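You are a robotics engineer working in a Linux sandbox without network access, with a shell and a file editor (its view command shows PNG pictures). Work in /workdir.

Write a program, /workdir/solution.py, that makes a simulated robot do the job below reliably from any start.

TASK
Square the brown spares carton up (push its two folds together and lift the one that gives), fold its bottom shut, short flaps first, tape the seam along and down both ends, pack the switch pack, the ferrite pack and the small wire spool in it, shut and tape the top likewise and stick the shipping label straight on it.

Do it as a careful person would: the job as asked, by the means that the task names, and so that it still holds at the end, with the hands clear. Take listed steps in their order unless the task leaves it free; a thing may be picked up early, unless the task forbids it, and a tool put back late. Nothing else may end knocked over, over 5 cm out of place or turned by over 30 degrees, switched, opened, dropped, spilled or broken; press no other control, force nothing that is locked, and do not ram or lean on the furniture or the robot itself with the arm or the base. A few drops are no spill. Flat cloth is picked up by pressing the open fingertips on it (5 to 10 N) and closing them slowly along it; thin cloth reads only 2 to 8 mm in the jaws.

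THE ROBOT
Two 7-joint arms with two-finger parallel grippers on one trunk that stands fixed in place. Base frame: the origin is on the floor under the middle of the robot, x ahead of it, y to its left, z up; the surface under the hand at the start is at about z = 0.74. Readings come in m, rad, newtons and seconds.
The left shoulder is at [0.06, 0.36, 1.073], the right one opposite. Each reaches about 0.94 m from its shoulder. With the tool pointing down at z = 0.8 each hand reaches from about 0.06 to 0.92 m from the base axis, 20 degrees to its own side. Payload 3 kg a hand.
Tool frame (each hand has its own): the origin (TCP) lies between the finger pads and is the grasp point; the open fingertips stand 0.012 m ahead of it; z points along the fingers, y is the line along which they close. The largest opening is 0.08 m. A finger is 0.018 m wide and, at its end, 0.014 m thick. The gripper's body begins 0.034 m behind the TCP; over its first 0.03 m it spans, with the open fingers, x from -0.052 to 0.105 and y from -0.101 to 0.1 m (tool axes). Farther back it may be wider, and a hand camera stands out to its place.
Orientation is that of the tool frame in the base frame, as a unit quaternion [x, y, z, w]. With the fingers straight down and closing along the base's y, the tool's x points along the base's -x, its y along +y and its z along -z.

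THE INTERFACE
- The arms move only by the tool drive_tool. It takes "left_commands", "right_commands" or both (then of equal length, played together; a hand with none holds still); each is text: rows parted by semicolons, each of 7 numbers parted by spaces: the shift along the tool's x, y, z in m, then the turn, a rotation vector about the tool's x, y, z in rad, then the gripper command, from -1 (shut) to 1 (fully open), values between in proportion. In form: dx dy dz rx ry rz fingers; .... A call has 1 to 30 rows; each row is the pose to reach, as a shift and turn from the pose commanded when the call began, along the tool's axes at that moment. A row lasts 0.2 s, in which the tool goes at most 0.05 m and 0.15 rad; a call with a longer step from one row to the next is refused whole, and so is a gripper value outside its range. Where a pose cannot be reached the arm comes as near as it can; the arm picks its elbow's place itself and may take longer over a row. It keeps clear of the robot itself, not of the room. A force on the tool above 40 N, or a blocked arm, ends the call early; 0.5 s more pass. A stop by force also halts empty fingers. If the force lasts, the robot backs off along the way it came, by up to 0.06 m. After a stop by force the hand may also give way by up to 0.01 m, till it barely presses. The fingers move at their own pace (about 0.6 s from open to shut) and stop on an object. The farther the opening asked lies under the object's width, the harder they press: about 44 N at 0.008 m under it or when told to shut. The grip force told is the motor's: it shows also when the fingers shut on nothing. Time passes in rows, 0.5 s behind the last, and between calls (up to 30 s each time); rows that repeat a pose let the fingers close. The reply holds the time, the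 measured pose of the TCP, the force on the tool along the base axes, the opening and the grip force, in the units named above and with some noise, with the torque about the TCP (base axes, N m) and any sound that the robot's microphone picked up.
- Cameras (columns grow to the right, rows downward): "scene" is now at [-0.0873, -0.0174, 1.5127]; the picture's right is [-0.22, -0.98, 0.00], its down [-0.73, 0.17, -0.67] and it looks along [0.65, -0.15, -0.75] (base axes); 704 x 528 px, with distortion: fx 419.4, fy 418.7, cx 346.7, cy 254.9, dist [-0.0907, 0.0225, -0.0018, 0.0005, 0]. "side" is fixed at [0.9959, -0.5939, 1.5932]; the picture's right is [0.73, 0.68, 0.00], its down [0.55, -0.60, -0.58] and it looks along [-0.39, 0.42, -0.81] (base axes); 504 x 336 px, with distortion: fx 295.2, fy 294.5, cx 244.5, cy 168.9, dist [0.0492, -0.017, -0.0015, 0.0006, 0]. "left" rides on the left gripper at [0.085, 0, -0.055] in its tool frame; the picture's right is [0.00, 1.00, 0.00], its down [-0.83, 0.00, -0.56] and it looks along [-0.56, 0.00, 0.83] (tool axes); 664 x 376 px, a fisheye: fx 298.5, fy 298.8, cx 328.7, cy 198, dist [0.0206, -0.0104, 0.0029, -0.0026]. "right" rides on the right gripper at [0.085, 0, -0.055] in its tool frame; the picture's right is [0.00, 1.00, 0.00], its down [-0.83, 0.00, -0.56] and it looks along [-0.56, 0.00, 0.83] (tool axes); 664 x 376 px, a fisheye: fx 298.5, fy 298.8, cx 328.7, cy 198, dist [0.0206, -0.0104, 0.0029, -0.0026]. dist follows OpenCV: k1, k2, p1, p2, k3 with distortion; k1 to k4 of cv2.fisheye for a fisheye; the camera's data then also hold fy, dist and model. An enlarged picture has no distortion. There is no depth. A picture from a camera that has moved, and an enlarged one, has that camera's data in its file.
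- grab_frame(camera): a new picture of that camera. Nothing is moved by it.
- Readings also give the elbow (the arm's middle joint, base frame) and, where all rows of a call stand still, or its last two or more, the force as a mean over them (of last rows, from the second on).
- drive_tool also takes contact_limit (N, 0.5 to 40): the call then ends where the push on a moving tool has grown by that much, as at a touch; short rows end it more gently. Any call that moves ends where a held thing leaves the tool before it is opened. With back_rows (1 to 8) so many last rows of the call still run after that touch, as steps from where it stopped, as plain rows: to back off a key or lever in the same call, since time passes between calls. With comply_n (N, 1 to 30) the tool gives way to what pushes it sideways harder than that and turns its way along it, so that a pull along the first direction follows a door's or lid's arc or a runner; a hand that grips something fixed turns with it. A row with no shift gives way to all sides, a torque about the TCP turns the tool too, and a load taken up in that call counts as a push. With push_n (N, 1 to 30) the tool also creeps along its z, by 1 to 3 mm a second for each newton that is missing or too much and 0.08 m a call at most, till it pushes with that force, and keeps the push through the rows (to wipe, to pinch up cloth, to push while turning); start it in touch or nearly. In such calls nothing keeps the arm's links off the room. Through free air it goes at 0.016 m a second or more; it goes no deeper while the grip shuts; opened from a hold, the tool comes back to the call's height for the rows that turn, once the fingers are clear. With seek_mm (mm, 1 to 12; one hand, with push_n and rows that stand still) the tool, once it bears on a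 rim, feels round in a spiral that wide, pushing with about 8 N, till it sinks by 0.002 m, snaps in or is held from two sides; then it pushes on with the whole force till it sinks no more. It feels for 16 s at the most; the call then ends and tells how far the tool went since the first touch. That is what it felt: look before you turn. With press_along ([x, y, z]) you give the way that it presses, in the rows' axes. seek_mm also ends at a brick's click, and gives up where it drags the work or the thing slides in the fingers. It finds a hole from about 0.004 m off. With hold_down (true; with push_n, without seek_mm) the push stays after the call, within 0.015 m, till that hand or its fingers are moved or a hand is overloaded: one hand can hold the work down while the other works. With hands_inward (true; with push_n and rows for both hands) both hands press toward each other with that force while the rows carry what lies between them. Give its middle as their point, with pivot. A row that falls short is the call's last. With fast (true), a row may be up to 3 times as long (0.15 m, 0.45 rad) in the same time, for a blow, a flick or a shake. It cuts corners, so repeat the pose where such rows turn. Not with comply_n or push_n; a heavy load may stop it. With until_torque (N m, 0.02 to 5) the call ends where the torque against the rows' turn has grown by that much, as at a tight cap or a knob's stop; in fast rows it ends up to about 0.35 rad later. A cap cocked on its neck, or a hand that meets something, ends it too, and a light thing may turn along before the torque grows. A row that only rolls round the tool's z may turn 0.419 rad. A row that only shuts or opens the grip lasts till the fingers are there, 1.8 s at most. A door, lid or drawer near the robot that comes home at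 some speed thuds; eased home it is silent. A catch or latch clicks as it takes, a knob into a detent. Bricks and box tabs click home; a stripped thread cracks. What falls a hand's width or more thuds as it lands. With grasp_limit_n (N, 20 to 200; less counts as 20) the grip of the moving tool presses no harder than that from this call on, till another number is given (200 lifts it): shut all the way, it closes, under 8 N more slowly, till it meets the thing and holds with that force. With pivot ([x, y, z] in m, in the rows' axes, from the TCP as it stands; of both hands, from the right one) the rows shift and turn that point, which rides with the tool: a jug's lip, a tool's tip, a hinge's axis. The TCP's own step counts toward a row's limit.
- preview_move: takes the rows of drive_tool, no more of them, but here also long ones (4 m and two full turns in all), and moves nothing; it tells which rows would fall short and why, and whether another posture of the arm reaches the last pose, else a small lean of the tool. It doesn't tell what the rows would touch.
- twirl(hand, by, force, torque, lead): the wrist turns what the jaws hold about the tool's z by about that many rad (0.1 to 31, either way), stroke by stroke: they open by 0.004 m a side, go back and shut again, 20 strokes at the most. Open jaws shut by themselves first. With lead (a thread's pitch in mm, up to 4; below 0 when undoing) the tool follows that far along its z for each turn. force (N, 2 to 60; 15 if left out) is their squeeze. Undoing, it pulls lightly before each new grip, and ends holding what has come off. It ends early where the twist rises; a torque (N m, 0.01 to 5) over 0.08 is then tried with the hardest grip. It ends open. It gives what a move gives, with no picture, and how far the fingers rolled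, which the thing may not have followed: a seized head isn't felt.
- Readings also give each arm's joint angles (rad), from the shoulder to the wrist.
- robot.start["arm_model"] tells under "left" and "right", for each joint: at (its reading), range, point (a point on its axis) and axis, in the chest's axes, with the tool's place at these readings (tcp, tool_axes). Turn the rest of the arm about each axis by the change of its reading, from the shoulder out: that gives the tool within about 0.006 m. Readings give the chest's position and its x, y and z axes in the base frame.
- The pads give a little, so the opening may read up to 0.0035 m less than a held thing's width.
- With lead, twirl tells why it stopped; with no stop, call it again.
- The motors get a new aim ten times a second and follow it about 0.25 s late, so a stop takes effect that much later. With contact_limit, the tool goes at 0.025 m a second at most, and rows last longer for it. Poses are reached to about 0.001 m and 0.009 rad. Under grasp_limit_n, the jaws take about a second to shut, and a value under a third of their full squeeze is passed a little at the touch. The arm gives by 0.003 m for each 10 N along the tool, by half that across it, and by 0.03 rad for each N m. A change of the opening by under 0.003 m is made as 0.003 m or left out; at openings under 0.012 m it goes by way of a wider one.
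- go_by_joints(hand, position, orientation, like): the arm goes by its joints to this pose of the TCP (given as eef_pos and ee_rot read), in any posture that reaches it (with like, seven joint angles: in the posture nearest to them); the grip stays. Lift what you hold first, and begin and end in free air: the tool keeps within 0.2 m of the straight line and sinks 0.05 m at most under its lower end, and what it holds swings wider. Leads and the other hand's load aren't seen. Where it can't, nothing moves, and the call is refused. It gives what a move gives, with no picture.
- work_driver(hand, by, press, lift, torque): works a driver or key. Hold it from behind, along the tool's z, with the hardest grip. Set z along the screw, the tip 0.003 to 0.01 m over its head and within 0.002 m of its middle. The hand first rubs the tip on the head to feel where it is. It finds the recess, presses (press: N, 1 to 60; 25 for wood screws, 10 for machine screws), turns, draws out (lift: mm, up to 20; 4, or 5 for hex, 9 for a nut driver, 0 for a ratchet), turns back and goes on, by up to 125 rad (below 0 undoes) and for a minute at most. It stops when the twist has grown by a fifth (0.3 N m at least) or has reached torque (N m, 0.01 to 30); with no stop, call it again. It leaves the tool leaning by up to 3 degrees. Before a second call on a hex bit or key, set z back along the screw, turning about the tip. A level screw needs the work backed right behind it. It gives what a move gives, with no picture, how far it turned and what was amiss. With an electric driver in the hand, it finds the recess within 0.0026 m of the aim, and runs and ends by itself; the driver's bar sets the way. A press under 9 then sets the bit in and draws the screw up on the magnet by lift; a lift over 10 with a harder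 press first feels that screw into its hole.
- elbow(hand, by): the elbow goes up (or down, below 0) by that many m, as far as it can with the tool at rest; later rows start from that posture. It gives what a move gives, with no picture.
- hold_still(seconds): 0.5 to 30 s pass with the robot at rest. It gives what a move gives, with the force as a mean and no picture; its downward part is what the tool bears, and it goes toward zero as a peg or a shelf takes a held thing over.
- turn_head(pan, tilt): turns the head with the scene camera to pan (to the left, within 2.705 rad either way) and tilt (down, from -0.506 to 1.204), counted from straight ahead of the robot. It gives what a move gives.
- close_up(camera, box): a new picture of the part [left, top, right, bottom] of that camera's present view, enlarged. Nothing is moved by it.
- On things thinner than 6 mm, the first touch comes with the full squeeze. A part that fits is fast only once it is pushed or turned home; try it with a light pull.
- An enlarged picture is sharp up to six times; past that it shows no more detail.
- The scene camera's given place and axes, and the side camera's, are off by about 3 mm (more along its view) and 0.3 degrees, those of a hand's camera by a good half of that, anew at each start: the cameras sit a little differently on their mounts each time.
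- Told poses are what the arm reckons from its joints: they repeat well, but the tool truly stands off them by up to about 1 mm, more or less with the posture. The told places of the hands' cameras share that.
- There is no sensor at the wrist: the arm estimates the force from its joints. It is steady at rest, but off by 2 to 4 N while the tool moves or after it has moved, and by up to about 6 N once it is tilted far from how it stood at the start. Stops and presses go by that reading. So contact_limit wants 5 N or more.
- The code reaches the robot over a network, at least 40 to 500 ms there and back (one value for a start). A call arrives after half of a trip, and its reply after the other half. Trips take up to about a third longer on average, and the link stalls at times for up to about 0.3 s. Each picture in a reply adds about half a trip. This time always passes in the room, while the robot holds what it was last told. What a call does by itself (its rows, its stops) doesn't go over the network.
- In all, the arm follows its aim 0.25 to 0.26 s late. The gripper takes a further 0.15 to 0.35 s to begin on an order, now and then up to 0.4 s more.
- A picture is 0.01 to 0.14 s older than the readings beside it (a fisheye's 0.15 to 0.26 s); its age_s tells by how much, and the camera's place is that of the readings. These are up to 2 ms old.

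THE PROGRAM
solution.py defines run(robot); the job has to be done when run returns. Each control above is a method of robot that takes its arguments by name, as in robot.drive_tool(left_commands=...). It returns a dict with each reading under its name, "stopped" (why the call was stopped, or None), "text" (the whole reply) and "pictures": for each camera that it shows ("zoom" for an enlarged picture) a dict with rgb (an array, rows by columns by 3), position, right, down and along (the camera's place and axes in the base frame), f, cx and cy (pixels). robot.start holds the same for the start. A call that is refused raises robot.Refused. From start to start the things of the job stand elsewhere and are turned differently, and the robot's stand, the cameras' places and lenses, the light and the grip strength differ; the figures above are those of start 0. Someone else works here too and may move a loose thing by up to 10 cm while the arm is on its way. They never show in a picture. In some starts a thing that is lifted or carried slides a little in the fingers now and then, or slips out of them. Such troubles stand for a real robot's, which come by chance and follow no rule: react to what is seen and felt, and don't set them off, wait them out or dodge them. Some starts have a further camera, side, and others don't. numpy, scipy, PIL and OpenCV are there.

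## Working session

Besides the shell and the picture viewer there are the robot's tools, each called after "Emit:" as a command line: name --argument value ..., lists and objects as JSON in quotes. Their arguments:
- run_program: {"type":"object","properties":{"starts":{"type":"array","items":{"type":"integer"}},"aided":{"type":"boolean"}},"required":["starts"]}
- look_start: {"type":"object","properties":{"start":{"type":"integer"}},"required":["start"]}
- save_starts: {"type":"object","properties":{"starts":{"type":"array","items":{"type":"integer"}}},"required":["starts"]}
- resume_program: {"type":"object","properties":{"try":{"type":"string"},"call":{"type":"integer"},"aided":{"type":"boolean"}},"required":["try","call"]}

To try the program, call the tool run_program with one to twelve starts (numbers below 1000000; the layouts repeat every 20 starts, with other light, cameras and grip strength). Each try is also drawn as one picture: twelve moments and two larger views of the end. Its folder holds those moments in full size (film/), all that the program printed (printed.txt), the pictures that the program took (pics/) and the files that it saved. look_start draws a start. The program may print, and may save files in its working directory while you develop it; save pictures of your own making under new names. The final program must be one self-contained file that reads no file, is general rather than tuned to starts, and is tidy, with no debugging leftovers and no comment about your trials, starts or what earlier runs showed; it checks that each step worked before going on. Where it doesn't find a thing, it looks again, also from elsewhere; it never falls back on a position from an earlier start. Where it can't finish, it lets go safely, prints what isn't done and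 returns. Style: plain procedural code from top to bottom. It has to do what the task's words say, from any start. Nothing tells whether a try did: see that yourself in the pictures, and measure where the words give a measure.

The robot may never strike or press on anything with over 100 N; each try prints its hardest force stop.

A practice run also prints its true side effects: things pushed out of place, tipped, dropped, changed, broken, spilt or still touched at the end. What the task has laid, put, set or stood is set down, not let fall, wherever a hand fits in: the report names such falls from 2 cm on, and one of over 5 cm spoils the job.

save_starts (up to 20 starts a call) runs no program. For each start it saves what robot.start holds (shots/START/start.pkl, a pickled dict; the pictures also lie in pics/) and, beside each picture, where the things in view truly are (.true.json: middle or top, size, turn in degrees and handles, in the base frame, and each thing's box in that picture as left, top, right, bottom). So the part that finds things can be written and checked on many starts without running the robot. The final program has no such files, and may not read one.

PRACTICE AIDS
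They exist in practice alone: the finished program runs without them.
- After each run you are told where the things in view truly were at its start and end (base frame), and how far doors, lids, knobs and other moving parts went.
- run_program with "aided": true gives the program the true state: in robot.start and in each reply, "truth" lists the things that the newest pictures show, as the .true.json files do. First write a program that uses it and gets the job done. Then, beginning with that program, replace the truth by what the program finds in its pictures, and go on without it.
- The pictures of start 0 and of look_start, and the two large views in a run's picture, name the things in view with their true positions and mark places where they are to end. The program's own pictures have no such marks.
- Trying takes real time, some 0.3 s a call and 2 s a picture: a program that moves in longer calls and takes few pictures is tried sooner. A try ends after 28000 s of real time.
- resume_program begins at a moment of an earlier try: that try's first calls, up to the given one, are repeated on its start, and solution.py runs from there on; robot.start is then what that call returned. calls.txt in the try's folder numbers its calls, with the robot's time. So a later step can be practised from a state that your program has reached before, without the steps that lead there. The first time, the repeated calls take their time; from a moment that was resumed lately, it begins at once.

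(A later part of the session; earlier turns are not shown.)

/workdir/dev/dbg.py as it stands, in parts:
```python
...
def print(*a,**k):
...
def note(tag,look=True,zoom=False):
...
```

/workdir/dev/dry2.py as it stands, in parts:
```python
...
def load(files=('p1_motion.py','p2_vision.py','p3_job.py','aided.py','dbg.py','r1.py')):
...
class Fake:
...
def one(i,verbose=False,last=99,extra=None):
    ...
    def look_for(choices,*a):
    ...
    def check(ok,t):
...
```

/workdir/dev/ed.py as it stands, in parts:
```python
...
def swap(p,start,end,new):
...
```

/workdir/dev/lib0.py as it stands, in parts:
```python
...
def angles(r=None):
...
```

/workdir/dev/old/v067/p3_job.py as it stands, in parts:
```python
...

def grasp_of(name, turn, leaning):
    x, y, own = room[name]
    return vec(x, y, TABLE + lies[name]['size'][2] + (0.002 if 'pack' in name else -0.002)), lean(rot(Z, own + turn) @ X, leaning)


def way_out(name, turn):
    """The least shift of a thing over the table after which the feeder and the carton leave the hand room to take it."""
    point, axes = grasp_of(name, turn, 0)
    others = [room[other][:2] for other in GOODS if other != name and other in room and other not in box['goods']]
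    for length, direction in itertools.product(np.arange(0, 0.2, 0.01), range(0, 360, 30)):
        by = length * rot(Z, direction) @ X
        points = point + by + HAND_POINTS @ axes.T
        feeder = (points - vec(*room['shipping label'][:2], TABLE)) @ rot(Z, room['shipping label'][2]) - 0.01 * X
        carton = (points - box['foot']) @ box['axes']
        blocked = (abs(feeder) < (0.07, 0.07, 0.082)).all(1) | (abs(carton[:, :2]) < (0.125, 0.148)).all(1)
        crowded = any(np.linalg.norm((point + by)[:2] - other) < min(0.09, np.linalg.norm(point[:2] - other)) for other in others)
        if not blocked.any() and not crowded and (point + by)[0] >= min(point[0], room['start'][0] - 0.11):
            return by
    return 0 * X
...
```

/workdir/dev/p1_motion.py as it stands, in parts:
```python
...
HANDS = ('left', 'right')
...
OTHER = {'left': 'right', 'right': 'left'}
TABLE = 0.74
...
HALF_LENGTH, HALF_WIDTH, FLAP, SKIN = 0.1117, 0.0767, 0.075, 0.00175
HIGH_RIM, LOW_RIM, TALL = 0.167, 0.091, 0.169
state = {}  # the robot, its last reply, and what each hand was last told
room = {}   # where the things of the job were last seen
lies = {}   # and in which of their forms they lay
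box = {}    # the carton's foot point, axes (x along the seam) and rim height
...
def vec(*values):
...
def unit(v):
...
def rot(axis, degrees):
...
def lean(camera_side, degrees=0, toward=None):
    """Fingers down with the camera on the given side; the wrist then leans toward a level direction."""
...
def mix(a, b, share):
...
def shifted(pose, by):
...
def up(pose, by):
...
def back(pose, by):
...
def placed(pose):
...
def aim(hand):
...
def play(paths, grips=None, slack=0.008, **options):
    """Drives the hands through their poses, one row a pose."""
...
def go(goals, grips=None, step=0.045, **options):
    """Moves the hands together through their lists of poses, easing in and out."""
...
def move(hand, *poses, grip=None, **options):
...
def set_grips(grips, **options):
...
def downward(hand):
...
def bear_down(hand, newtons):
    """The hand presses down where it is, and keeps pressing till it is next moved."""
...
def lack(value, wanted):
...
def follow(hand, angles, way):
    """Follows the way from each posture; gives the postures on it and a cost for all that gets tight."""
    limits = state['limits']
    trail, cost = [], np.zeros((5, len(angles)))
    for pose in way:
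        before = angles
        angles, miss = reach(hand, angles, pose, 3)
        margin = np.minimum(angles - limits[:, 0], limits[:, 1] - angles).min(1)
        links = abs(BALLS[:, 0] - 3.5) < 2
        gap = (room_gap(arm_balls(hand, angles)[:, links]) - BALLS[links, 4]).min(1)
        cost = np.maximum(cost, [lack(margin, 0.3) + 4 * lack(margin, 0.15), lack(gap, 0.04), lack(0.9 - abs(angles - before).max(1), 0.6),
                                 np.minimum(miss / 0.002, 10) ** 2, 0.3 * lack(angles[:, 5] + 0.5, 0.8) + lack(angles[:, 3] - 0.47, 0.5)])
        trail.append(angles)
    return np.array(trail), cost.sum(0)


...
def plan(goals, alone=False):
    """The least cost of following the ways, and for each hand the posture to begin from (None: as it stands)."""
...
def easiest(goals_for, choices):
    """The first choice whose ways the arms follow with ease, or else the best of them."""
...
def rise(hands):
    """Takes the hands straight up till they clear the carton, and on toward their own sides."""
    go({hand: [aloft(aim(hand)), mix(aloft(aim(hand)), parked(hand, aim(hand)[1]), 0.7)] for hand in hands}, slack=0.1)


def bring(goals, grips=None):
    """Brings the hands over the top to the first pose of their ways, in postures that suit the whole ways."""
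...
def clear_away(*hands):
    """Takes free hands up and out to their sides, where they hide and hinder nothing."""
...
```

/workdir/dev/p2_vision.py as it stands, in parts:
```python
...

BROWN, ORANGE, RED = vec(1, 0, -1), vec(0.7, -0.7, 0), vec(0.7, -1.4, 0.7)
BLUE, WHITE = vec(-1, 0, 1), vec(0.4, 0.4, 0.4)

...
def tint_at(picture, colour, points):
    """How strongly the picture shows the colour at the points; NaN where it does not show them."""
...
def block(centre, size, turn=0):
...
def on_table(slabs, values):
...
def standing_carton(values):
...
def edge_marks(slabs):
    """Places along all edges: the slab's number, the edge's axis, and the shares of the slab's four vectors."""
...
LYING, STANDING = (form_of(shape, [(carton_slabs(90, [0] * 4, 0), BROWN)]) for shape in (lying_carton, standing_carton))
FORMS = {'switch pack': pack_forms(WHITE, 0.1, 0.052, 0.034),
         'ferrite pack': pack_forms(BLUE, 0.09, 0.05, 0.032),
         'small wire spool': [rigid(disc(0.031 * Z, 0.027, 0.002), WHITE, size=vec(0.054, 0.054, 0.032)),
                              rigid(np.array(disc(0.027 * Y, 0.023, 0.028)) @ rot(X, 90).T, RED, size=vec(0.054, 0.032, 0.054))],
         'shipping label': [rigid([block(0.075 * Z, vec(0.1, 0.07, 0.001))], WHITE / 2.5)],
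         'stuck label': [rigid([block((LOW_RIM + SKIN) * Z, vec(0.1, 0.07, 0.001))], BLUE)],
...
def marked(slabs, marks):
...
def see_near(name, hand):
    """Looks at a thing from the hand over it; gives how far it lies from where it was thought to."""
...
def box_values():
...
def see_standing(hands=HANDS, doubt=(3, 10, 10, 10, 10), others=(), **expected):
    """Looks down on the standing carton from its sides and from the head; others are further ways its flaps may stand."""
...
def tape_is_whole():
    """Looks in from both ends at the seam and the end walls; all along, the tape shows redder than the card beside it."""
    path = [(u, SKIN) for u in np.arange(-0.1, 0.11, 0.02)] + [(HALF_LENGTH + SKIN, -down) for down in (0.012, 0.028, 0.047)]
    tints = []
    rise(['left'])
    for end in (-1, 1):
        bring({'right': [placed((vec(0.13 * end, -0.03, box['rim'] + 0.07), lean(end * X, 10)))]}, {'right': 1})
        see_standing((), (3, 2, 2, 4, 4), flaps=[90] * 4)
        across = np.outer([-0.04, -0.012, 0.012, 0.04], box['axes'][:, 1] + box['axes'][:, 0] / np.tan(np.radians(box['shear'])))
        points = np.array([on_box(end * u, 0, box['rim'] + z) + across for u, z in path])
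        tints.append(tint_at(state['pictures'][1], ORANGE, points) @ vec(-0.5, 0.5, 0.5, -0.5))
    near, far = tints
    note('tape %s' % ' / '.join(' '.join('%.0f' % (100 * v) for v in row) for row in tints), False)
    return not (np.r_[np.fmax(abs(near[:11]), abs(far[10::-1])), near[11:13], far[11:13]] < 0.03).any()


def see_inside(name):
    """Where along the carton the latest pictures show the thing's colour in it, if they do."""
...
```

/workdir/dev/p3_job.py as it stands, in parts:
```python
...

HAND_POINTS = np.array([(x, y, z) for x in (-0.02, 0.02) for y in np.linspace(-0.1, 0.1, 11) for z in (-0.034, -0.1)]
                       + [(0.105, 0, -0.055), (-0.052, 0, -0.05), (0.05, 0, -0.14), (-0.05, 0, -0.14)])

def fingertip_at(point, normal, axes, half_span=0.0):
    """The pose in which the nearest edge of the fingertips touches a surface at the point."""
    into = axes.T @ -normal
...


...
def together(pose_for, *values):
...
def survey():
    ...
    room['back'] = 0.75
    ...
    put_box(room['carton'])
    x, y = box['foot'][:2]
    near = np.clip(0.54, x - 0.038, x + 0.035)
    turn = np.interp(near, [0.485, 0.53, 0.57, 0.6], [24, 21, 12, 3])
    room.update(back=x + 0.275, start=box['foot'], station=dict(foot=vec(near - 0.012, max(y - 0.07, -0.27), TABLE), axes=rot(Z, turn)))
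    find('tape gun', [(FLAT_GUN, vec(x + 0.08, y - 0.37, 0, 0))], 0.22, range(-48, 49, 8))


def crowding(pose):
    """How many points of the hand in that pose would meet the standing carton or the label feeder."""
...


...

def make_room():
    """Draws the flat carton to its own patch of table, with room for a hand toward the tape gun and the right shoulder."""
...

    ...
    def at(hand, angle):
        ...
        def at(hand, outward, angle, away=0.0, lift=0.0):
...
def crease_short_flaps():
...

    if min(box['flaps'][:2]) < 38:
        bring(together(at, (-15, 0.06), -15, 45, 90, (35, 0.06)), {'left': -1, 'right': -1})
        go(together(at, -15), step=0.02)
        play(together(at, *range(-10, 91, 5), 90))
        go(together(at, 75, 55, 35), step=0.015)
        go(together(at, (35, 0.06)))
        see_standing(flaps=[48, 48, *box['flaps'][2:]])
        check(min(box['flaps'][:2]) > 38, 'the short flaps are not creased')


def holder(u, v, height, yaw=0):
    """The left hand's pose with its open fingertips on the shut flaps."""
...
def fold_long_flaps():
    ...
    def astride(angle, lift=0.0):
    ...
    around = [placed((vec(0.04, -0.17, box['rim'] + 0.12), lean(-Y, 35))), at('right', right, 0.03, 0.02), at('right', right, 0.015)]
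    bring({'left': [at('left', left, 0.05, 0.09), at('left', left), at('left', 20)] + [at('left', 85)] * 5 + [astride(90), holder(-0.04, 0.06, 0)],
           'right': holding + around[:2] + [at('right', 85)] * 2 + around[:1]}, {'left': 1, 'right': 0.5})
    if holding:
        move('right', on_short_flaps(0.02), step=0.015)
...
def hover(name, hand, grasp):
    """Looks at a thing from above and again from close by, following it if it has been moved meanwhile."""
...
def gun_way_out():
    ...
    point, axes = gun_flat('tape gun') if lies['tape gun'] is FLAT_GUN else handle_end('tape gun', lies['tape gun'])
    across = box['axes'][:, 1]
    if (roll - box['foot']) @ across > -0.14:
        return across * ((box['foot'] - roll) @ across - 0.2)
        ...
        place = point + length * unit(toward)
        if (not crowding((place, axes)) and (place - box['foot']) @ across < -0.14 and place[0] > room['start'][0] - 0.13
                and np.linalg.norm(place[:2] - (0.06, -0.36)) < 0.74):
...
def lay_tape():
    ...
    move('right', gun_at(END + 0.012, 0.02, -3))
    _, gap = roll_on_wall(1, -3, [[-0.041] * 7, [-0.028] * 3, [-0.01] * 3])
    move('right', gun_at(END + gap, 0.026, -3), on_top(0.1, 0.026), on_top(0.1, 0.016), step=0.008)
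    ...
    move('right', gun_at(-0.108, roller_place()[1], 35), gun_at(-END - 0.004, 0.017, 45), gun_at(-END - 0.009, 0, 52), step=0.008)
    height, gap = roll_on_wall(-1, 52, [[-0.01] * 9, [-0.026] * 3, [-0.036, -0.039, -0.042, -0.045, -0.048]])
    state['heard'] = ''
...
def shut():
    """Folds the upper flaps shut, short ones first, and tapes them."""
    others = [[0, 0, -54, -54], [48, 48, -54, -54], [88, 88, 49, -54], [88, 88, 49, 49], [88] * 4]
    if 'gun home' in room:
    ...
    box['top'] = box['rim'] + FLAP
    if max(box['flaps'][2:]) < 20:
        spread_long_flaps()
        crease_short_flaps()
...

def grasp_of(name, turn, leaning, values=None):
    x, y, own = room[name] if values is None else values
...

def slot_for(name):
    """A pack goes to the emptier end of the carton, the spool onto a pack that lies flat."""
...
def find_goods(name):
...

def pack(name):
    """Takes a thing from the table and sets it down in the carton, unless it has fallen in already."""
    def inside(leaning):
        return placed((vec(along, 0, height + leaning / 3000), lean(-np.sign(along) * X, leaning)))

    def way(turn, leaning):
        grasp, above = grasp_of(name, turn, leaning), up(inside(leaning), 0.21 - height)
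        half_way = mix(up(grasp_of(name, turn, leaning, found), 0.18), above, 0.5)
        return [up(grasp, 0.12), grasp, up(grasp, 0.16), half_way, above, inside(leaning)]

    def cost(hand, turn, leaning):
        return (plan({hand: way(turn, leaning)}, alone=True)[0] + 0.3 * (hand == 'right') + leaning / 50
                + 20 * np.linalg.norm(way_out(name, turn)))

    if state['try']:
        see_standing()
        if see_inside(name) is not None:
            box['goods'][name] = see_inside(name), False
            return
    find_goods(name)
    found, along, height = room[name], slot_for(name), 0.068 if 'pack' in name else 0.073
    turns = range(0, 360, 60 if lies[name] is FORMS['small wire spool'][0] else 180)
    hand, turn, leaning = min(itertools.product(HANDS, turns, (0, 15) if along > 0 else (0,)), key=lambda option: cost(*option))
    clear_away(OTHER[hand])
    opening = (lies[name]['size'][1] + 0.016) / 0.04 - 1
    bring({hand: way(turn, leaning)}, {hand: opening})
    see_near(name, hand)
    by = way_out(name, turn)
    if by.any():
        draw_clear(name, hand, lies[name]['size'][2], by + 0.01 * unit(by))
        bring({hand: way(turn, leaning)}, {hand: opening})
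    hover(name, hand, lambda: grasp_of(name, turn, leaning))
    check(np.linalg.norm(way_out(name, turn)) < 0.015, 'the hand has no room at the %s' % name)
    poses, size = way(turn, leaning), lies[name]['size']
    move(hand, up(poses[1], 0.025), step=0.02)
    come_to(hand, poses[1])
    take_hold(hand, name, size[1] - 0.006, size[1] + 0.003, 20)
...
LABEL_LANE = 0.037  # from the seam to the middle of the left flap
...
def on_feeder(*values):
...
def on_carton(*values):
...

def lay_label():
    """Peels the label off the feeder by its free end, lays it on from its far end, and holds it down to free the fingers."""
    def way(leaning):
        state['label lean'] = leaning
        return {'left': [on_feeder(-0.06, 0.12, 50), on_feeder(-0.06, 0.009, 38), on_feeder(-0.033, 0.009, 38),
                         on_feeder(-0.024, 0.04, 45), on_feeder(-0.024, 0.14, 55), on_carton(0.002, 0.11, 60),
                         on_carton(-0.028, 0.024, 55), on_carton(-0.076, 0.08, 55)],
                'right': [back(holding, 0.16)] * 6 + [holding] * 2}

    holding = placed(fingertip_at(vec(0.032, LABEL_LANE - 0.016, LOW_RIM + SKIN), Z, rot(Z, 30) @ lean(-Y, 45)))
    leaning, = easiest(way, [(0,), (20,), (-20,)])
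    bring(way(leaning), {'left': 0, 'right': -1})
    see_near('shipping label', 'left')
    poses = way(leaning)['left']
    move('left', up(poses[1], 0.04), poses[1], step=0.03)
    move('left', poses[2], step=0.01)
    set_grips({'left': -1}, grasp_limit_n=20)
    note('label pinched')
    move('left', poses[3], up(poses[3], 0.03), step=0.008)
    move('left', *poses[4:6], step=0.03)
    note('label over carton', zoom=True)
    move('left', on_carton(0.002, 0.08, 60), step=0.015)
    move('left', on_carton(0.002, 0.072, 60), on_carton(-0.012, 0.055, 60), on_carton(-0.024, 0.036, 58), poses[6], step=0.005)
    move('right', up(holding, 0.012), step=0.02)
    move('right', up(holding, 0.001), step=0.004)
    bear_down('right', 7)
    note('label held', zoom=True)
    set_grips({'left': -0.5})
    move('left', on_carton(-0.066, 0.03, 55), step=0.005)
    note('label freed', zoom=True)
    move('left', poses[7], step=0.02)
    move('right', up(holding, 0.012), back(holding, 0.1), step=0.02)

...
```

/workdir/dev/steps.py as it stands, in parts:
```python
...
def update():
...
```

```bash
cd /workdir; sed -n '/STEP 8/,$p' runs/085_start93/log.txt | cut -c1-210 | head -30; ls runs/085_start93/pics | tail -30 | tr '\n' ' '; cat dev/x12.py
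```

```text
STEP 8 sticking the label on #362
== lay_label  #362 t=771
  plan? lay_label 0.07 
  see#364 shipping label/0 l q0.95 (0.739 0.253) 6 ERR -1.7 1.4 -0.2 
#368 label pinched t=785 L [0.699  0.2485 0.8341] [4.7 1.9 8.3] w0.0004 R [ 0.688  -0.1655  0.96  ] [ 1.4 -0.4  2.5] w0.0000 ([0.604, -0.176, 0.787], -170.0, 90) bb=90 bt=90 bw=92 fb=90 ft=90 lb=90 lt=90 lw=88 
#373 label over carton t=792 L [ 0.5754 -0.0667  0.9534] [-1.5  1.8  1.3] w0.0004 R [ 0.688  -0.1655  0.9601] [ 0.5 -0.8  2.4] w0.0000 ([0.604, -0.176, 0.787], -170.0, 90) bb=90 bt=90 bw=92 fb=90 ft=90 lb=90 lt
#381 label held t=807 L [ 0.5454 -0.0719  0.8672] [-1.   1.1  1.9] w0.0004 R [ 0.6186 -0.0793  0.8648] [ 3.8 -3.6  8.3] w0.0000 ([0.603, -0.174, 0.787], -170.0, 90) bb=90 bt=90 bw=92 ft=90 lt=90 lw=88 rt=90 rw=
#386 label freed t=813 L [ 0.508  -0.0779  0.8728] [-0.4  0.1  1.8] w0.0204 R [ 0.6177 -0.0785  0.8651] [ 2.4 -2.4  7.7] w0.0000 ([0.602, -0.174, 0.787], -169.0, 90) bb=90 bt=90 bw=92 ft=90 lt=90 lw=88 rt=90 rw
  see#392 standing/0 lrs q0.82 (0.585 -0.098) 10 93 90 90 88 88 ERR -1.9 1.2 0.4 0.2 0.1 0.0 -2.3 -2.3 
  see#394 stuck label/0 lr q0.30 (0.622 -0.032) 11 ERR 95.7 -49.3 0.8 [s0:0.25]
  stick_label:1516
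#395 TROUBLE the label does not show on the carton t=822 L [0.566  0.0156 1.0211] [-1.5  0.7 -0.4] w0.0795 R [ 0.6059 -0.22    1.0215] [ 1.3 -1.3  0.1] w0.0799 ([0.603, -0.174, 0.787], -170.0, 90) bb=90 bt=90 b
Trouble: the label does not show on the carton.
== let_go  #395 t=822
  see#408 standing/0 lrs q0.81 (0.585 -0.098) 10 93 90 90 88 88 ERR -1.8 1.2 0.5 0.1 0.1 0.0 -2.7 -2.2 
  see#410 stuck label/0 lr q0.30 (0.614 -0.034) 11 ERR 91.0 -54.8 -0.3 [s0:0.26]
== lay_label  #410 t=848
  plan? lay_label 0.14 
  see#414 shipping label/0 l q0.23 (0.760 0.270) 6 ERR 75.9 20.9 -2.3 [s0:0.20]
  see_near:669 < lay_label:1475 < stick_label:1514
#415 TROUBLE the shipping label is not where it was t=862 L [0.6723 0.2464 0.9443] [-0.5  0.6  1.8] w0.0403 R [ 0.6877 -0.1594  0.9598] [ 1.  -1.   2.9] w0.0000 ([0.603, -0.174, 0.787], -170.0, 90) bb=90 bt=90 
Trouble: the shipping label is not where it was.
== let_go  #415 t=862
  see#428 standing/0 lrs q0.86 (0.584 -0.098) 10 93 90 90 87 88 ERR -2.0 1.2 0.4 0.0 0.1 -0.0 -3.0 -2.2 
  see#430 stuck label/0 lr q0.30 (0.606 -0.035) 11 ERR 84.1 -57.1 -4.3 [s0:0.26]
== lay_label  #430 t=890
  plan? lay_label 0.14 
  see#434 shipping label/0 l q0.23 (0.760 0.270) 6 ERR 75.2 17.9 -3.1 [s0:0.20]
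  see_near:669 < lay_label:1475 < stick_label:1514
#435 TROUBLE the shipping label is not where it was t=904 L [0.6721 0.2464 0.9445] [-1.2  1.3  1.6] w0.0403 R [ 0.6873 -0.1594  0.9596] [ 0.9 -0.8  2.9] w0.0000 ([0.603, -0.174, 0.787], -170.0, 90) bb=90 bt=90 
475_left.json 475_left.png 476_right.json 476_right.png 477_scene.json 477_scene.png 478_left.json 478_left.png 479_right.json 479_right.png 483_left.json 483_left.png 484_scene.json 484_scene.png 495_left.json 495_left.png 496_right.json 496_right.png 497_scene.json 497_scene.png 498_left.json 498_left.png 499_right.json 499_right.png 503_left.json 503_left.png 504_scene.json 504_scene.png 514_scene.json 514_scene.png exec(open('/workdir/dev/r1.py').read().split('FIRST,LAST')[0])
def shot(cam,P,half,_s=shot): return _s(cam,on_box(0,LABEL_LANE,LOW_RIM+0.03),40)
def run(robot):
    global LOW_RIM
    begin(robot)
    try:
        survey(); clear_away(*HANDS); see_lying(2); clear_away(*HANDS); find_goods('switch pack')
        box['foot']=on_box(0,-0.075-LABEL_LANE,0); LOW_RIM=0.0105
        lay_label(); note('done',zoom=True); t=D['T'].get('shipping label'); _print(t and (((vec(*t['centre'])-on_box(0,LABEL_LANE,LOW_RIM))@box['axes']),t['yaw']-bearing(box['axes'][:,0]),t['tilt']))
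        rise(HANDS)
    except Exception as e:
        import traceback; print(traceback.format_exc()[-900:]); _print('CRASH',repr(e)[:200])
```

```bash
cd /workdir; mkdir -p dev/old/v085; cp dev/p[123]_*.py dev/old/v085/; python3 - <<'E'
import sys; sys.path.insert(0,'dev'); from ed import *
sub(2,('''all along, the tape shows redder than the card beside it."""''','''all along, the tape shows in another shade than the card."""'''),
("""        tints.append(tint_at(state['pictures'][1], ORANGE, points) @ vec(-0.5, 0.5, 0.5, -0.5))
""","""        tints.append(np.linalg.norm([tint_at(state['pictures'][1], colour, points) @ vec(-0.5, 0.5, 0.5, -0.5) for colour in np.eye(3)], axis=0))
"""),
("np.fmax(abs(near[:11]), abs(far[10::-1])), near[11:13], far[11:13]] < 0.03)","np.fmax(near[:11], far[10::-1]), near[11:13], far[11:13]] < 0.08)"),
("""BROWN, ORANGE, RED = vec(1, 0, -1), vec(0.7, -0.7, 0), vec(0.7, -1.4, 0.7)
BLUE, WHITE = vec(-1, 0, 1), vec(0.4, 0.4, 0.4)""","""BROWN, RED, BLUE, WHITE = vec(1, 0, -1), vec(0.7, -1.4, 0.7), vec(-1, 0, 1), vec(0.4, 0.4, 0.4)"""))
sub(1,("""        cost = np.maximum(cost, [lack(margin, 0.3) + 4 * lack(margin, 0.15), lack(gap, 0.04), lack(0.9 - abs(angles - before).max(1), 0.6),
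                                 np.minimum(miss / 0.002, 10) ** 2, 0.3 * lack(angles[:, 5] + 0.5, 0.8) + lack(angles[:, 3] - 0.47, 0.5)])""",
"""        awkward = 0.3 * lack(angles[:, 5] + 0.5, 0.8) + lack(angles[:, 3] - 0.47, 0.5) + lack(2.9 - abs(angles[:, 0]), 1)
        cost = np.maximum(cost, [lack(margin, 0.3) + 4 * lack(margin, 0.15), lack(gap, 0.04), awkward,
                                 lack(0.9 - abs(angles - before).max(1), 0.6), np.minimum(miss / 0.002, 10) ** 2])"""),
("for hand in hands}, slack=0.1)","for hand in hands}, slack=1)"))
swap(3,"HAND_POINTS = ","def fingertip_at","""# Fingers, body, camera and wrist, with some room about them: least x, most x, most |y| and most z in the tool's axes.
HAND_PARTS = np.array([(-0.017, 0.017, 0.058, 0.016), (-0.028, 0.028, 0.108, -0.03), (-0.06, 0.118, 0.036, -0.036), (-0.06, 0.06, 0.06, -0.1)])
FEEDER = np.array([block(vec(0.033, 0, 0.0375), vec(0.12, 0.118, 0.075)), block(0.075 * Z, vec(0.1, 0.07, 0.001))])
FEEDER_MARKS = edge_marks(FEEDER)


""")
swap(3,"def crowding(pose)","def make_room",'''def obstacles():
    """Points along the edges of the standing carton and the label feeder."""
    points = marked(standing_carton(box_values()), STANDING['marks'])[::2]
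    return np.r_[points, marked(on_table(FEEDER, room['shipping label']), FEEDER_MARKS)] if 'shipping label' in room else points


def crowding(pose, points):
    """How many of the points the hand meets as it comes to that pose along its fingers."""
    x, y, z = ((points - pose[0]) @ pose[1]).T[..., None]
    least, most, wide, deep = HAND_PARTS.T
    return ((x > least) & (x < most) & (abs(y) < wide) & (z < deep)).sum()


def slide(hand, pose, opening, by):
    """Draws a thing over the table, with the fingertips on its top in that pose."""
    bring({hand: [back(pose, 0.16), pose, shifted(pose, by)]}, {hand: opening})
    move(hand, back(up(pose, 0.01), 0.03), up(pose, 0.01), step=0.02)
    move(hand, up(pose, -0.012), step=0.0008, contact_limit=5)
    note('touch')
    move(hand, up(aim(hand), -0.002), step=0.001)
    note('loaded')
    move(hand, shifted(aim(hand), by), step=0.006, push_n=8, press_along=downward(hand))
    note('drawn')
    move(hand, up(aim(hand), 0.01), back(up(aim(hand), 0.01), 0.12))


def draw_clear(name, hand, height, by):
    """Slides a thing of that height, with the hand leaning so that it has room."""
    def way(degrees, direction):
        pose = fingertip_at(vec(*room[name][:2], TABLE + height), Z, lean(box['axes'] @ rot(Z, direction) @ X, degrees))
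        return {hand: [pose, shifted(pose, by), back(pose, 0.1)]}

    points = obstacles()
    counts = {choice: sum(crowding(pose, points) for pose in way(*choice)[hand])
              for choice in itertools.product((-15, -35, 28, -50), range(0, 360, 30))}
    slide(hand, way(*easiest(way, [choice for choice in counts if counts[choice] == min(counts.values())]))[hand][0], -0.6, by)
    room[name] = np.r_[room[name][:2] + by[:2], room[name][2:]]


''')
sub(3,("""    near = np.clip(0.54, x - 0.038, x + 0.035)
    turn = np.interp(near, [0.485, 0.53, 0.57, 0.6], [24, 21, 12, 3])
    room.update(back=x + 0.275, start=box['foot'], station=dict(foot=vec(near - 0.012, max(y - 0.07, -0.27), TABLE), axes=rot(Z, turn)))
""","""    near, aside = np.clip(0.54, x - 0.038, x + 0.035), max(y - 0.07, -0.27)
    turn = np.interp(near, [0.485, 0.53, 0.57, 0.6], [24, 21, 12, 3]) + np.interp(aside, [-0.25, -0.1], [0, 7])
    room.update(back=x + 0.275, start=box['foot'], station=dict(foot=vec(near - 0.012, aside, TABLE), axes=rot(Z, turn)))
"""),
("if (not crowding((place, axes)) and","if (not crowding((place, axes), points) and"),
("""    across = box['axes'][:, 1]
    if (roll - box['foot'])""","""    across, points = box['axes'][:, 1], obstacles()
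    if (roll - box['foot'])"""),
("[[-0.041] * 7,","[[-0.043] * 7,"),("[-0.036, -0.039, -0.042, -0.045, -0.048]","[-0.032, -0.036, -0.039, -0.042, -0.045, -0.048]"),
("others = [[0, 0, -54, -54], [48, 48, -54, -54],","others = [[0, 0, -54, -54], [48, 48, -54, -54], [48, 48, 0, -54],"),
("    if max(box['flaps'][2:]) < 20:\n        spread","    if max(box['flaps'][2:]) < 20 and min(box['flaps'][:2]) < 38:\n        spread"),
("""    if min(box['flaps'][:2]) < 38:
        bring(together(at, (-15, 0.06), -15, 45, 90, (35, 0.06)), {'left': -1, 'right': -1})
        go(together(at, -15), step=0.02)
        play(together(at, *range(-10, 91, 5), 90))
        go(together(at, 75, 55, 35), step=0.015)
        go(together(at, (35, 0.06)))
        see_standing(flaps=[48, 48, *box['flaps'][2:]])
        check(min(box['flaps'][:2]) > 38, 'the short flaps are not creased')
""","""    bring(together(at, (-15, 0.06), -15, 45, 90, (35, 0.06)), {'left': -1, 'right': -1})
    go(together(at, -15), step=0.02)
    play(together(at, *range(-10, 91, 5), 90))
    go(together(at, 75, 55, 35), step=0.015)
    go(together(at, (35, 0.06)))
    see_standing(flaps=[48, 48, *box['flaps'][2:]])
    check(min(box['flaps'][:2]) > 38, 'the short flaps are not creased')
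"""),
("""    bring({'left': [at('left', left, 0.05, 0.09), at('left', left), at('left', 20)] + [at('left', 85)] * 5 + [astride(90), holder(-0.04, 0.06, 0)],
           'right': holding + around[:2] + [at('right', 85)] * 2 + around[:1]}, {'left': 1, 'right': 0.5})
""","""    bring({'left': [at('left', left, 0.05, 0.09), at('left', left, 0.03, 0.01), at('left', 20)] + [at('left', 85)] * 5
           + [at('left', 40, 0, 0.01), astride(45), astride(90), holder(-0.04, 0.06, 0)],
           'right': holding + around[:2] + [at('right', 85)] * 4 + around[:1]}, {'left': 1, 'right': 0.5})
"""))
swap(3,"def grasp_of","def slot_for",'''def grasp_of(name, turn, leaning):
    """The pose that takes a thing from above, tipped sideways if that lifts the hand's body over the label feeder."""
    x, y, own = room[name]
    point, points = vec(x, y, TABLE + lies[name]['size'][2] + (0.002 if 'pack' in name else -0.002)), obstacles()
    return min(((point, lean(rot(Z, own + turn) @ X, leaning) @ rot(X, tip)) for tip in (0, 12, -12)), key=lambda pose: crowding(pose, points))


def way_out(pose):
    """The least shift over the table after which the feeder and the carton leave the hand room in that pose."""
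    points = obstacles()
    for length, direction in itertools.product(np.arange(0, 0.2, 0.01), range(0, 360, 30)):
        by = length * rot(Z, direction) @ X
        if not crowding(shifted(pose, by), points) and (pose[0] + by)[0] >= min(pose[0][0], room['start'][0] - 0.11):
            break
    return by


''')
swap(3,"def pack(name)","    move(hand, up(poses[1], 0.025)",'''def pack(name):
    """Takes a thing from the table and sets it down in the carton, unless it has fallen in already."""
    def inside(leaning):
        return placed((vec(along, 0, height + leaning / 3000), lean(-np.sign(along) * X, leaning)))

    def way(turn, leaning):
        grasp, above = grasp_of(name, turn, leaning), up(inside(leaning), 0.21 - height)
        turning = (up(grasp, 0.18)[0], found[turn, leaning][1]), above
        return [up(grasp, 0.12), grasp, up(grasp, 0.16), mix(*turning, 0.5), above, inside(leaning)]

    def cost(hand, turn, leaning):
        return (plan({hand: way(turn, leaning)}, alone=True)[0] + 0.3 * (hand == 'right') + leaning / 50
                + 30 * np.linalg.norm(way_out(found[turn, leaning])))

    if state['try']:
        see_standing()
        if see_inside(name) is not None:
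            box['goods'][name] = see_inside(name), False
            return
    find_goods(name)
    along, height = slot_for(name), 0.068 if 'pack' in name else 0.073
    turns = range(0, 360, 60 if lies[name] is FORMS['small wire spool'][0] else 180)
    found = {choice: grasp_of(name, *choice) for choice in itertools.product(turns, (0, 15) if along > 0 else (0,))}
    hand, turn, leaning = min(((hand, *choice) for hand in HANDS for choice in found), key=lambda option: cost(*option))
    clear_away(OTHER[hand])
    opening = (lies[name]['size'][1] + 0.016) / 0.04 - 1
    bring({hand: way(turn, leaning)}, {hand: opening})
    see_near(name, hand)
    by = way_out(grasp_of(name, turn, leaning))
    if np.linalg.norm(by) > 0.005:
        draw_clear(name, hand, lies[name]['size'][2], by + 0.015 * unit(by))
        bring({hand: way(turn, leaning)}, {hand: opening})
    hover(name, hand, lambda: grasp_of(name, turn, leaning))
    poses, size = way(turn, leaning), lies[name]['size']
    check(np.linalg.norm(way_out(poses[1])) < 0.015, 'the hand has no room at the %s' % name)
''')
swap(3,"def lay_label","    note('label held'",'''def lay_label():
    """Peels the label off the feeder by its free end, lays it on from its far end, and holds it down to free the fingers."""
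    def way(leaning):
        state['label lean'] = leaning
        return {'left': [on_feeder(-0.06, 0.12, 50), on_feeder(-0.06, 0.009, 38), on_feeder(-0.033, 0.009, 38),
                         on_feeder(-0.024, 0.04, 45), on_feeder(-0.024, 0.14, 55), on_carton(0.002, 0.11, 60),
                         on_carton(-0.028, 0.024, 55), on_carton(-0.076, 0.08, 55)],
                'right': [back(holding, 0.16)] * 6 + [holding] * 2}

    axes = rot(Z, 20) @ lean(-Y, 28) @ rot(X, 3)
    holding = placed((vec(0.03, LABEL_LANE - 0.012, LOW_RIM + SKIN) - axes @ vec(0.008, 0.047, 0.012), axes))
    leaning, = easiest(way, [(0,), (20,), (-20,)])
    bring(way(leaning), {'left': 0, 'right': 1})
    values, match, _ = look_for([(lies['shipping label'], room['shipping label'])], vec(0.02, 0.02, 10), ['left'], 0.11, range(-45, 46, 9), 0.66)
    check(match > 0.58 or state['try'], 'the label does not show on the feeder')
    if match > 0.58:
        room['shipping label'] = values
        poses = way(leaning)['left']
        move('left', up(poses[1], 0.04), poses[1], step=0.03)
        move('left', poses[2], step=0.01)
        set_grips({'left': -1}, grasp_limit_n=20)
        note('label pinched')
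        move('left', poses[3], up(poses[3], 0.03), step=0.008)
    poses = way(leaning)['left']
    move('left', *poses[4:6], grip=-1, step=0.03)
    note('label over carton', zoom=True)
    move('left', on_carton(0.002, 0.08, 60), step=0.015)
    move('left', on_carton(0.002, 0.072, 60), on_carton(-0.012, 0.055, 60), on_carton(-0.024, 0.036, 58), poses[6], step=0.005)
    move('right', up(holding, 0.012), step=0.02)
    move('right', up(holding, 0.001), step=0.004)
    bear_down('right', 7)
''')
E
cd dev; python3 - <<'E'
import numpy as np
from dry2 import load
ns=load(); globals().update(ns); np.set_printoptions(precision=4,suppress=True)
axes = rot(Z, 20) @ lean(-Y, 28) @ rot(X, 3); p=vec(0.03,0.025,0)-axes@vec(0.008,0.047,0.012)
for n,q in dict(near=(0.008,0.047,0.012),far=(0.008,-0.047,0.012),cam=(0.11,0,-0.04),cam2=(0.11,0.02,-0.04),cam3=(0.11,-0.02,-0.04),body=(0,0.1,-0.034)).items(): print(n,p+axes@vec(*q))
E
```

```text
near [0.03  0.025 0.   ]
far [0.119  0.0549 0.0043]
cam [ 0.1111 -0.0685  0.0001]
cam2 [ 0.0921 -0.0749 -0.0008]
cam3 [ 0.13   -0.0621  0.0011]
body [-0.0175 -0.0063  0.0419]
```

```bash
cd /workdir/dev; export OMP_NUM_THREADS=1; (TILT=13.5 python3 dry2.py 0 1 2 3 4 5 6 7 8 9 > /tmp/d1.txt 2>&1 &  TILT=13.5 python3 dry2.py 10 11 12 13 14 15 16 17 18 19 > /tmp/d2.txt 2>&1; wait); cat /tmp/d1.txt /tmp/d2.txt | cut -c1-420
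```

```text
0 [0.625, -0.314] t=880  jumps 23 
     tape_is_w:missl=0.005
1 [0.511, -0.291] t=893 lay_label=0.8** jumps 27 
     see_stand/b:l6=0.041 lay_label:gap=0.017
2 [0.657, -0.102] t=819  jumps 18 
     lay_tape:r4=0.086 roll:r4=0.092
3 [0.474, -0.203] t=903 turn_over=2.9* lay_label=0.7** jumps 29 
     turn_over/b:l5=0.072 turn_over:l5=0.044 see_stand/b:l5=0.057 lay_label:gap=0.010
4 [0.624, -0.135] t=851  jumps 23 
     lay_tape:r4=0.069 roll:r4=0.074 tape_is_w:missl=0.006
5 [0.666, -0.215] t=851  jumps 22 
     
6 [0.616, -0.208] t=888  jumps 25 
     see_stand/b:missl=0.002
7 [0.522, -0.044] t=893 lay_label=1.0** jumps 28 
     
8 [0.452, -0.062] t=872 turn_over=7.7* lay_label=0.8** jumps 28 
     lay_tape:r4=0.095 roll:r4=0.098 turn_over/b:l5=0.015 turn_over:l5=-0.038
9 [0.581, -0.181] t=903 lay_label=0.8** jumps 28 
     lay_label:gap=0.017
10 [0.666, -0.152] t=841  jumps 18 
     fold_long:gap=0.022 tape_is_w:missl=0.046
11 [0.528, -0.166] t=854 lay_label=0.8** jumps 26 
     lay_label:gap=0.017
12 [0.669, -0.155] t=834  jumps 20 
     
13 [0.628, -0.036] t=828  jumps 19 
     lay_tape:r4=0.066 roll:r4=0.072
14 [0.608, -0.108] t=853  jumps 25 
     
15 [0.619, -0.082] t=852  jumps 24 
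     lay_tape:r4=0.074 roll:r4=0.079
16 [0.479, -0.062] t=877 turn_over=1.1* lay_label=0.9** jumps 29 
     turn_over:l5=0.098 see_stand/b:r7=-0.075
17 [0.622, -0.168] t=854  jumps 23 
     lay_tape:r4=0.091 roll:r4=0.095 tape_is_w:missl=0.019
18 [0.586, -0.245] t=909  jumps 29 
     
19 [0.476, -0.219] t=902 turn_over=2.5* lay_label=0.7** jumps 29 
     stand_up:gap=0.017 turn_over/b:l5=0.082 turn_over:l5=0.052 see_stand/b:l5=0.073 lay_label:gap=0.011
```

```bash
cd /workdir/dev; export OMP_NUM_THREADS=1; cat > t47.py <<'E'
import dry2,sys
o=dry2.load
dry2.load=lambda: o(('old/v085/p1_motion.py','old/v085/p2_vision.py','old/v085/p3_job.py','aided.py','dbg.py','r1.py'))
for i in sys.argv[1:]: dry2.one(int(i))
E
(TILT=13.5 python3 t47.py 3 8 1 > /tmp/d1.txt 2>&1 &  TILT=13.5 python3 t47.py 16 19 7 > /tmp/d2.txt 2>&1; wait); cat /tmp/d1.txt /tmp/d2.txt | cut -c1-420; cd ..; grep -h "plan.*turn_over" runs/08*/log.txt | cut -c1-170; grep -l "plan.*turn_over" runs/08*/log.txt; grep -n -A3 "TROUBLE" runs/085_start88/log.txt | cut -c1-260 | head -30
```

```text
3 [0.474, -0.203] t=889 turn_over=2.9* jumps 27 
     turn_over/b:l5=0.072 turn_over:l5=0.044 see_stand/b:l5=0.057
8 [0.452, -0.062] t=878 take_gun=2.1* take_gun=1.5* jumps 29 
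     lay_tape:r4=-0.023 roll:r4=-0.019
1 [0.511, -0.291] t=898  jumps 23 
     see_stand/b:l6=0.041
16 [0.479, -0.062] t=868 take_gun=0.9* jumps 27 
     lay_tape:r4=0.018 roll:r4=0.022 lay_label:gap=0.016
19 [0.476, -0.219] t=891 turn_over=2.5* jumps 27 
     stand_up:gap=0.017 turn_over/b:l5=0.082 turn_over:l5=0.052 see_stand/b:l5=0.073
7 [0.522, -0.044] t=910 take_gun=0.9* jumps 28 
     lay_tape:r4=0.017 roll:r4=0.023
  plan turn_over 2.83 {'l': array([-0.1 , -0.62, -0.2 ,  2.72,  1.35,  1.29, -2.07]), 'r': None}
  plan turn_over 0.31 {'l': array([ 0.42, -0.77, -0.62,  2.73,  1.14,  0.99, -1.97]), 'r': array([-0.72,  0.06,  0.17,  1.99,  0.8 ,  2.22, -2.42])}
  plan turn_over 1.03 {'l': array([-0.1 , -0.61, -0.21,  2.71,  1.34,  1.31, -2.07]), 'r': None}
runs/081_start63/log.txt
runs/085_start96/log.txt
runs/085_start99/log.txt
65:#152 TROUBLE a move ended early (out of reach) t=316 L [ 0.4197 -0.0845  0.9231] [-0.1 -2.1 18.8] w0.0800 R [ 0.2513 -0.2182  1.0442] [ 3.2  0.3 -3.1] w0.0224 ([0.507, -0.199, 0.861], 24.0, 90) bb=90 bt=5 bw=92 fb=90 lb=90 lt=-1 lw=88 rb=90 rw=88
66-Trouble: a move ended early (out of reach).
67-== let_go  #152 t=316
68-== put_gun_back  #153 t=318
--
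73:#162 TROUBLE the tape gun does not lie as it lay t=336 L [ 0.4197 -0.0844  0.9231] [-1.6 -2.1 19.6] w0.0800 R [ 0.4574 -0.4505  0.8805] [-0.6 -0.3 -0.7] w0.0443 GUN ([0.484, -0.431, 0.769], 5.0, 0, [[0.392, -0.456, 0.769]])
74-Trouble: the tape gun does not lie as it lay.
75-== let_go  #162 t=336
76-  see#175 standing/0 lrs q0.90 (0.499 -0.120) 29 88 86 88 89 87 ERR -1.1 0.8 -0.3 0.4 -3.9 -1.8 -0.8 -2.8 [s0:0.90 s0:0.83]
--
85:#190 TROUBLE a move ended early (stopped in row 12 (right hand): the held thing left the tool; the commanded pose is now the measured one) t=392 L [0.3997 0.5999 1.1505] [-0.6 -2.6 -2.8] w0.0800 R [ 0.4559 -0.4511  1.0424] [-1.1 -0.6 -1.4] w0.0000 ([0.534, 
86-Trouble: a move ended early (stopped in row 12 (right hand): the held thing left the tool; the commanded pose is now the measured one).
87-== let_go  #190 t=392
88-  see#203 standing/0 lrs q0.94 (0.499 -0.121) 29 88 87 87 87 87 ERR -1.2 0.6 -0.2 0.5 -2.8 -2.6 -3.1 -3.3 [s0:0.93 s0:0.86]
--
103:#231 TROUBLE a move ended early (out of reach) t=482 L [0.4011 0.599  1.1499] [-1.  -1.3 -1.3] w0.0800 R [ 0.3401 -0.4878  0.9427] [ 0.   0.8 -0.9] w0.0679 ([0.534, -0.19, 0.861], 29.0, 90) bb=90 fb=90 ft=1 lb=90 lt=-1 lw=87
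104-Trouble: a move ended early (out of reach).
105-== let_go  #231 t=482
106-   >>#234 ['right hand out of reach, approached as far as the arm can: row 1 (row 1: joint 3, 6 at its end (1 is at the shoulder); short by 0.006 m and 0.0 rad)']
--
109:#240 TROUBLE a move ended early (out of reach) t=495 L [0.3999 0.6    1.1501] [ 0.1 -0.9 -0.7] w0.0800 R [ 0.3389 -0.4872  0.9452] [ 0.9  1.  -1.2] w0.0799 ([0.534, -0.19, 0.861], 29.0, 90) bb=90 fb=90 ft=1 lb=90 lt=-1 lw=87
110-Trouble: a move ended early (out of reach).
111-== let_go  #240 t=495
112-   >>#243 ['right hand out of reach, approached as far as the arm can: row 1 (row 1: joint 3, 6 at its end (1 is at the shoulder); short by 0.006 m and 0.0 rad)']
--
115:#249 TROUBLE a move ended early (out of reach) t=506 L [0.3997 0.6001 1.1501] [-1.  -0.3 -1.5] w0.0800 R [ 0.3378 -0.4871  0.947 ] [ 0.5 -0.2 -0.1] w0.0799 ([0.534, -0.19, 0.861], 29.0, 90) bb=90 fb=90 ft=1 lb=90 lt=-1 lw=87
116-Trouble: a move ended early (out of reach).
117-== let_go  #249 t=506
118-   >>#252 ['right hand out of reach, approached as far as the arm can: row 1 (row 1: joint 3, 6 at its end (1 is at the shoulder); short by 0.006 m and 0.0 rad)']
--
```

```bash
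cd /workdir/dev; export OMP_NUM_THREADS=1; cat > t48.py <<'E'
# turn_over landscape: layout, list of (x,y,yaw)
import dry2,sys,numpy as np
np.set_printoptions(precision=2,suppress=True,linewidth=170)
def trial(i,x,y,yaw,verbose=False,patch=None):
    ns=dry2.load(); f=dry2.Fake(ns,i); ns['print']=lambda *a:0; ns['note']=lambda *a,**k:0; ns['begin'](f); vec=ns['vec']
    if patch: patch(ns)
    ns['box'].update(foot=vec(x,y,0.74),axes=ns['rot'](ns['Z'],yaw),rim=0.167,top=0.177,flaps=[90]*4,shear=90); ns['room']['back']=x+0.26
    ns['see_standing']=lambda *a,**k:0; ns['spread_long_flaps']=lambda:0
    ns['clear_away']('left','right'); n=len(f.log)
    if verbose:
        old=f.drive_tool
        def drive_tool(**k):
            r=old(**k); print(f.q['left'][0],f.q['right'][0]); return r
        f.drive_tool=drive_tool
    ns['turn_over']()
    w=min(f.log[n:],key=lambda l:l[2])
    print(x,y,yaw,'cost %.2f'%ns['D']['costs'][-1][1],w[1][0],w[3],'%.3f'%w[2],'gap %.3f room %.3f dq %.2f'%(min(l[5] for l in f.log[n:]),min(l[6] for l in f.log[n:]),max(l[7] for l in f.log[n:])))
if __name__=='__main__':
    for x,y in ((0.475,-0.132),(0.497,-0.27),(0.502,-0.132)):
        for yaw in (15,20,24,27,31): trial(8,x,y,yaw)
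    trial(8,0.475,-0.132,31,True); trial(8,0.497,-0.27,23,True)
E
python3 t48.py
```

```text
0.475 -0.132 15 cost 0.20 l 4 0.207 gap 0.240 room 0.094 dq 0.17
0.475 -0.132 20 cost 0.31 l 4 0.165 gap 0.240 room 0.100 dq 0.17
0.475 -0.132 24 cost 0.51 l 4 0.129 gap 0.240 room 0.092 dq 0.18
0.475 -0.132 27 cost 2.24 l 5 0.060 gap 0.240 room 0.082 dq 0.20
0.475 -0.132 31 cost 11.39 l 5 -0.082 gap 0.240 room 0.070 dq 0.19
0.497 -0.27 15 cost 0.14 l 5 0.260 gap 0.225 room 0.106 dq 0.17
0.497 -0.27 20 cost 0.60 l 5 0.124 gap 0.203 room 0.093 dq 0.18
0.497 -0.27 24 cost 6.11 l 5 -0.013 gap 0.184 room 0.093 dq 0.41
0.497 -0.27 27 cost 14.78 l 5 -0.117 gap 0.173 room 0.081 dq 0.17
0.497 -0.27 31 cost 33.36 l 5 -0.260 gap 0.157 room 0.069 dq 0.17
0.502 -0.132 15 cost 0.14 l 4 0.250 gap 0.240 room 0.096 dq 0.18
0.502 -0.132 20 cost 0.21 l 4 0.205 gap 0.240 room 0.096 dq 0.17
0.502 -0.132 24 cost 0.29 l 5 0.167 gap 0.240 room 0.098 dq 0.17
0.502 -0.132 27 cost 0.73 l 5 0.116 gap 0.240 room 0.088 dq 0.19
0.502 -0.132 31 cost 6.79 l 5 -0.025 gap 0.240 room 0.076 dq 0.18
[-0.4353 -0.6088  0.2842  2.3889  0.1653  1.3454 -0.2374] [-0.5023 -0.5385  0.1696  2.3529  0.0894  1.3218 -0.3784]
[ 0.3866 -0.1705  0.4953  2.7181  2.9102  0.8113 -2.933 ] [-0.0437  0.3992 -0.1612  1.9918  0.8982  1.908  -2.6095]
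[ 0.364   0.2683  0.4716  2.5837  2.9341  1.0261 -3.1968] [-0.0006  0.5486 -0.1261  2.0509  0.9326  1.745  -2.7461]
[ 0.3723  0.2985  0.4707  2.5353  2.9394  1.0033 -3.2076] [ 0.0158  0.5292 -0.1165  2.0858  0.9489  1.7219 -2.7473]
[ 0.0894  0.4066  0.4766  2.4816  2.6196  1.226  -1.5857] [ 0.1052  0.7999 -0.1599  1.6881  1.1778  1.9783 -1.0251]
[ 0.0947  0.459   0.4622  2.4664  2.6075  1.2485 -1.6132] [ 0.1042  0.8349 -0.1578  1.6705  1.1762  1.9708 -1.042 ]
[ 0.1379  0.4221  0.5368  2.5695  2.7412  1.3018 -1.6868] [ 0.0856  0.7401 -0.2055  1.849   1.0912  1.9828 -1.1531]
[ 0.1484  0.44    0.5382  2.536   2.7484  1.2832 -1.6907] [ 0.0994  0.7257 -0.2001  1.8757  1.1     1.9662 -1.157 ]
[-0.109   0.6227  0.7041  2.4038  2.6575  0.967  -0.2404] [ 0.2716  0.822  -0.3322  1.7753  1.1525  1.8303  0.4029]
[-0.0937  0.6728  0.6776  2.3854  2.6435  0.986  -0.2644] [ 0.2668  0.859  -0.3256  1.7558  1.1578  1.8221  0.388 ]
[-0.2855 -0.1164  0.9445  2.7021  2.656   0.9343  0.3216] [ 0.2067  0.6418 -0.4005  1.7049  1.0869  2.0154  0.5713]
0.475 -0.132 31 cost 11.39 l 5 -0.082 gap 0.240 room 0.070 dq 0.19
[-0.4353 -0.6088  0.2842  2.3889  0.1653  1.3454 -0.2374] [-0.5023 -0.5385  0.1696  2.3529  0.0894  1.3218 -0.3784]
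[ 0.52    0.1825  0.4229  2.3049  2.8092  0.6972 -3.0066] [-0.2327  0.4755 -0.2631  1.8743  0.8167  2.0355 -2.6743]
[ 0.5645  0.5066  0.3782  2.1564  2.8374  0.8247 -3.1696] [-0.1919  0.6035 -0.2298  1.9598  0.8413  1.8626 -2.8023]
[ 0.5777  0.5379  0.3766  2.1009  2.8415  0.7983 -3.1745] [-0.1742  0.5794 -0.2236  2.0028  0.853   1.8381 -2.8038]
[ 0.1567  0.7065  0.6139  2.0217  2.5357  0.9442 -1.62  ] [-0.0676  0.8509 -0.2863  1.6146  1.1309  2.1205 -1.0736]
[ 0.1658  0.7448  0.5998  2.0086  2.5266  0.9617 -1.636 ] [-0.0704  0.8854 -0.2823  1.5972  1.1302  2.1118 -1.0898]
[ 0.188   0.7007  0.6498  2.1306  2.647   1.021  -1.7368] [-0.0846  0.8048 -0.3353  1.7563  1.0264  2.1228 -1.2104]
[ 0.2056  0.7207  0.647   2.0916  2.651   1.0018 -1.7388] [-0.0684  0.787  -0.3326  1.7896  1.0317  2.1054 -1.2154]
[-0.0974  1.0728  0.9442  1.9032  2.5832  0.5701 -0.482 ] [ 0.1234  0.8968 -0.4943  1.7044  1.123   1.9839  0.3273]
[-0.0839  1.1047  0.9243  1.8875  2.5627  0.5847 -0.4837] [ 0.1161  0.9325 -0.4849  1.6854  1.13    1.9742  0.3141]
[-0.437   0.7463  1.2468  2.1833  2.6843  0.4741 -0.3847] [ 0.0489  0.7442 -0.5625  1.59    1.0709  2.1812  0.4928]
0.497 -0.27 23 cost 4.05 l 5 0.019 gap 0.190 room 0.095 dq 0.18
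```

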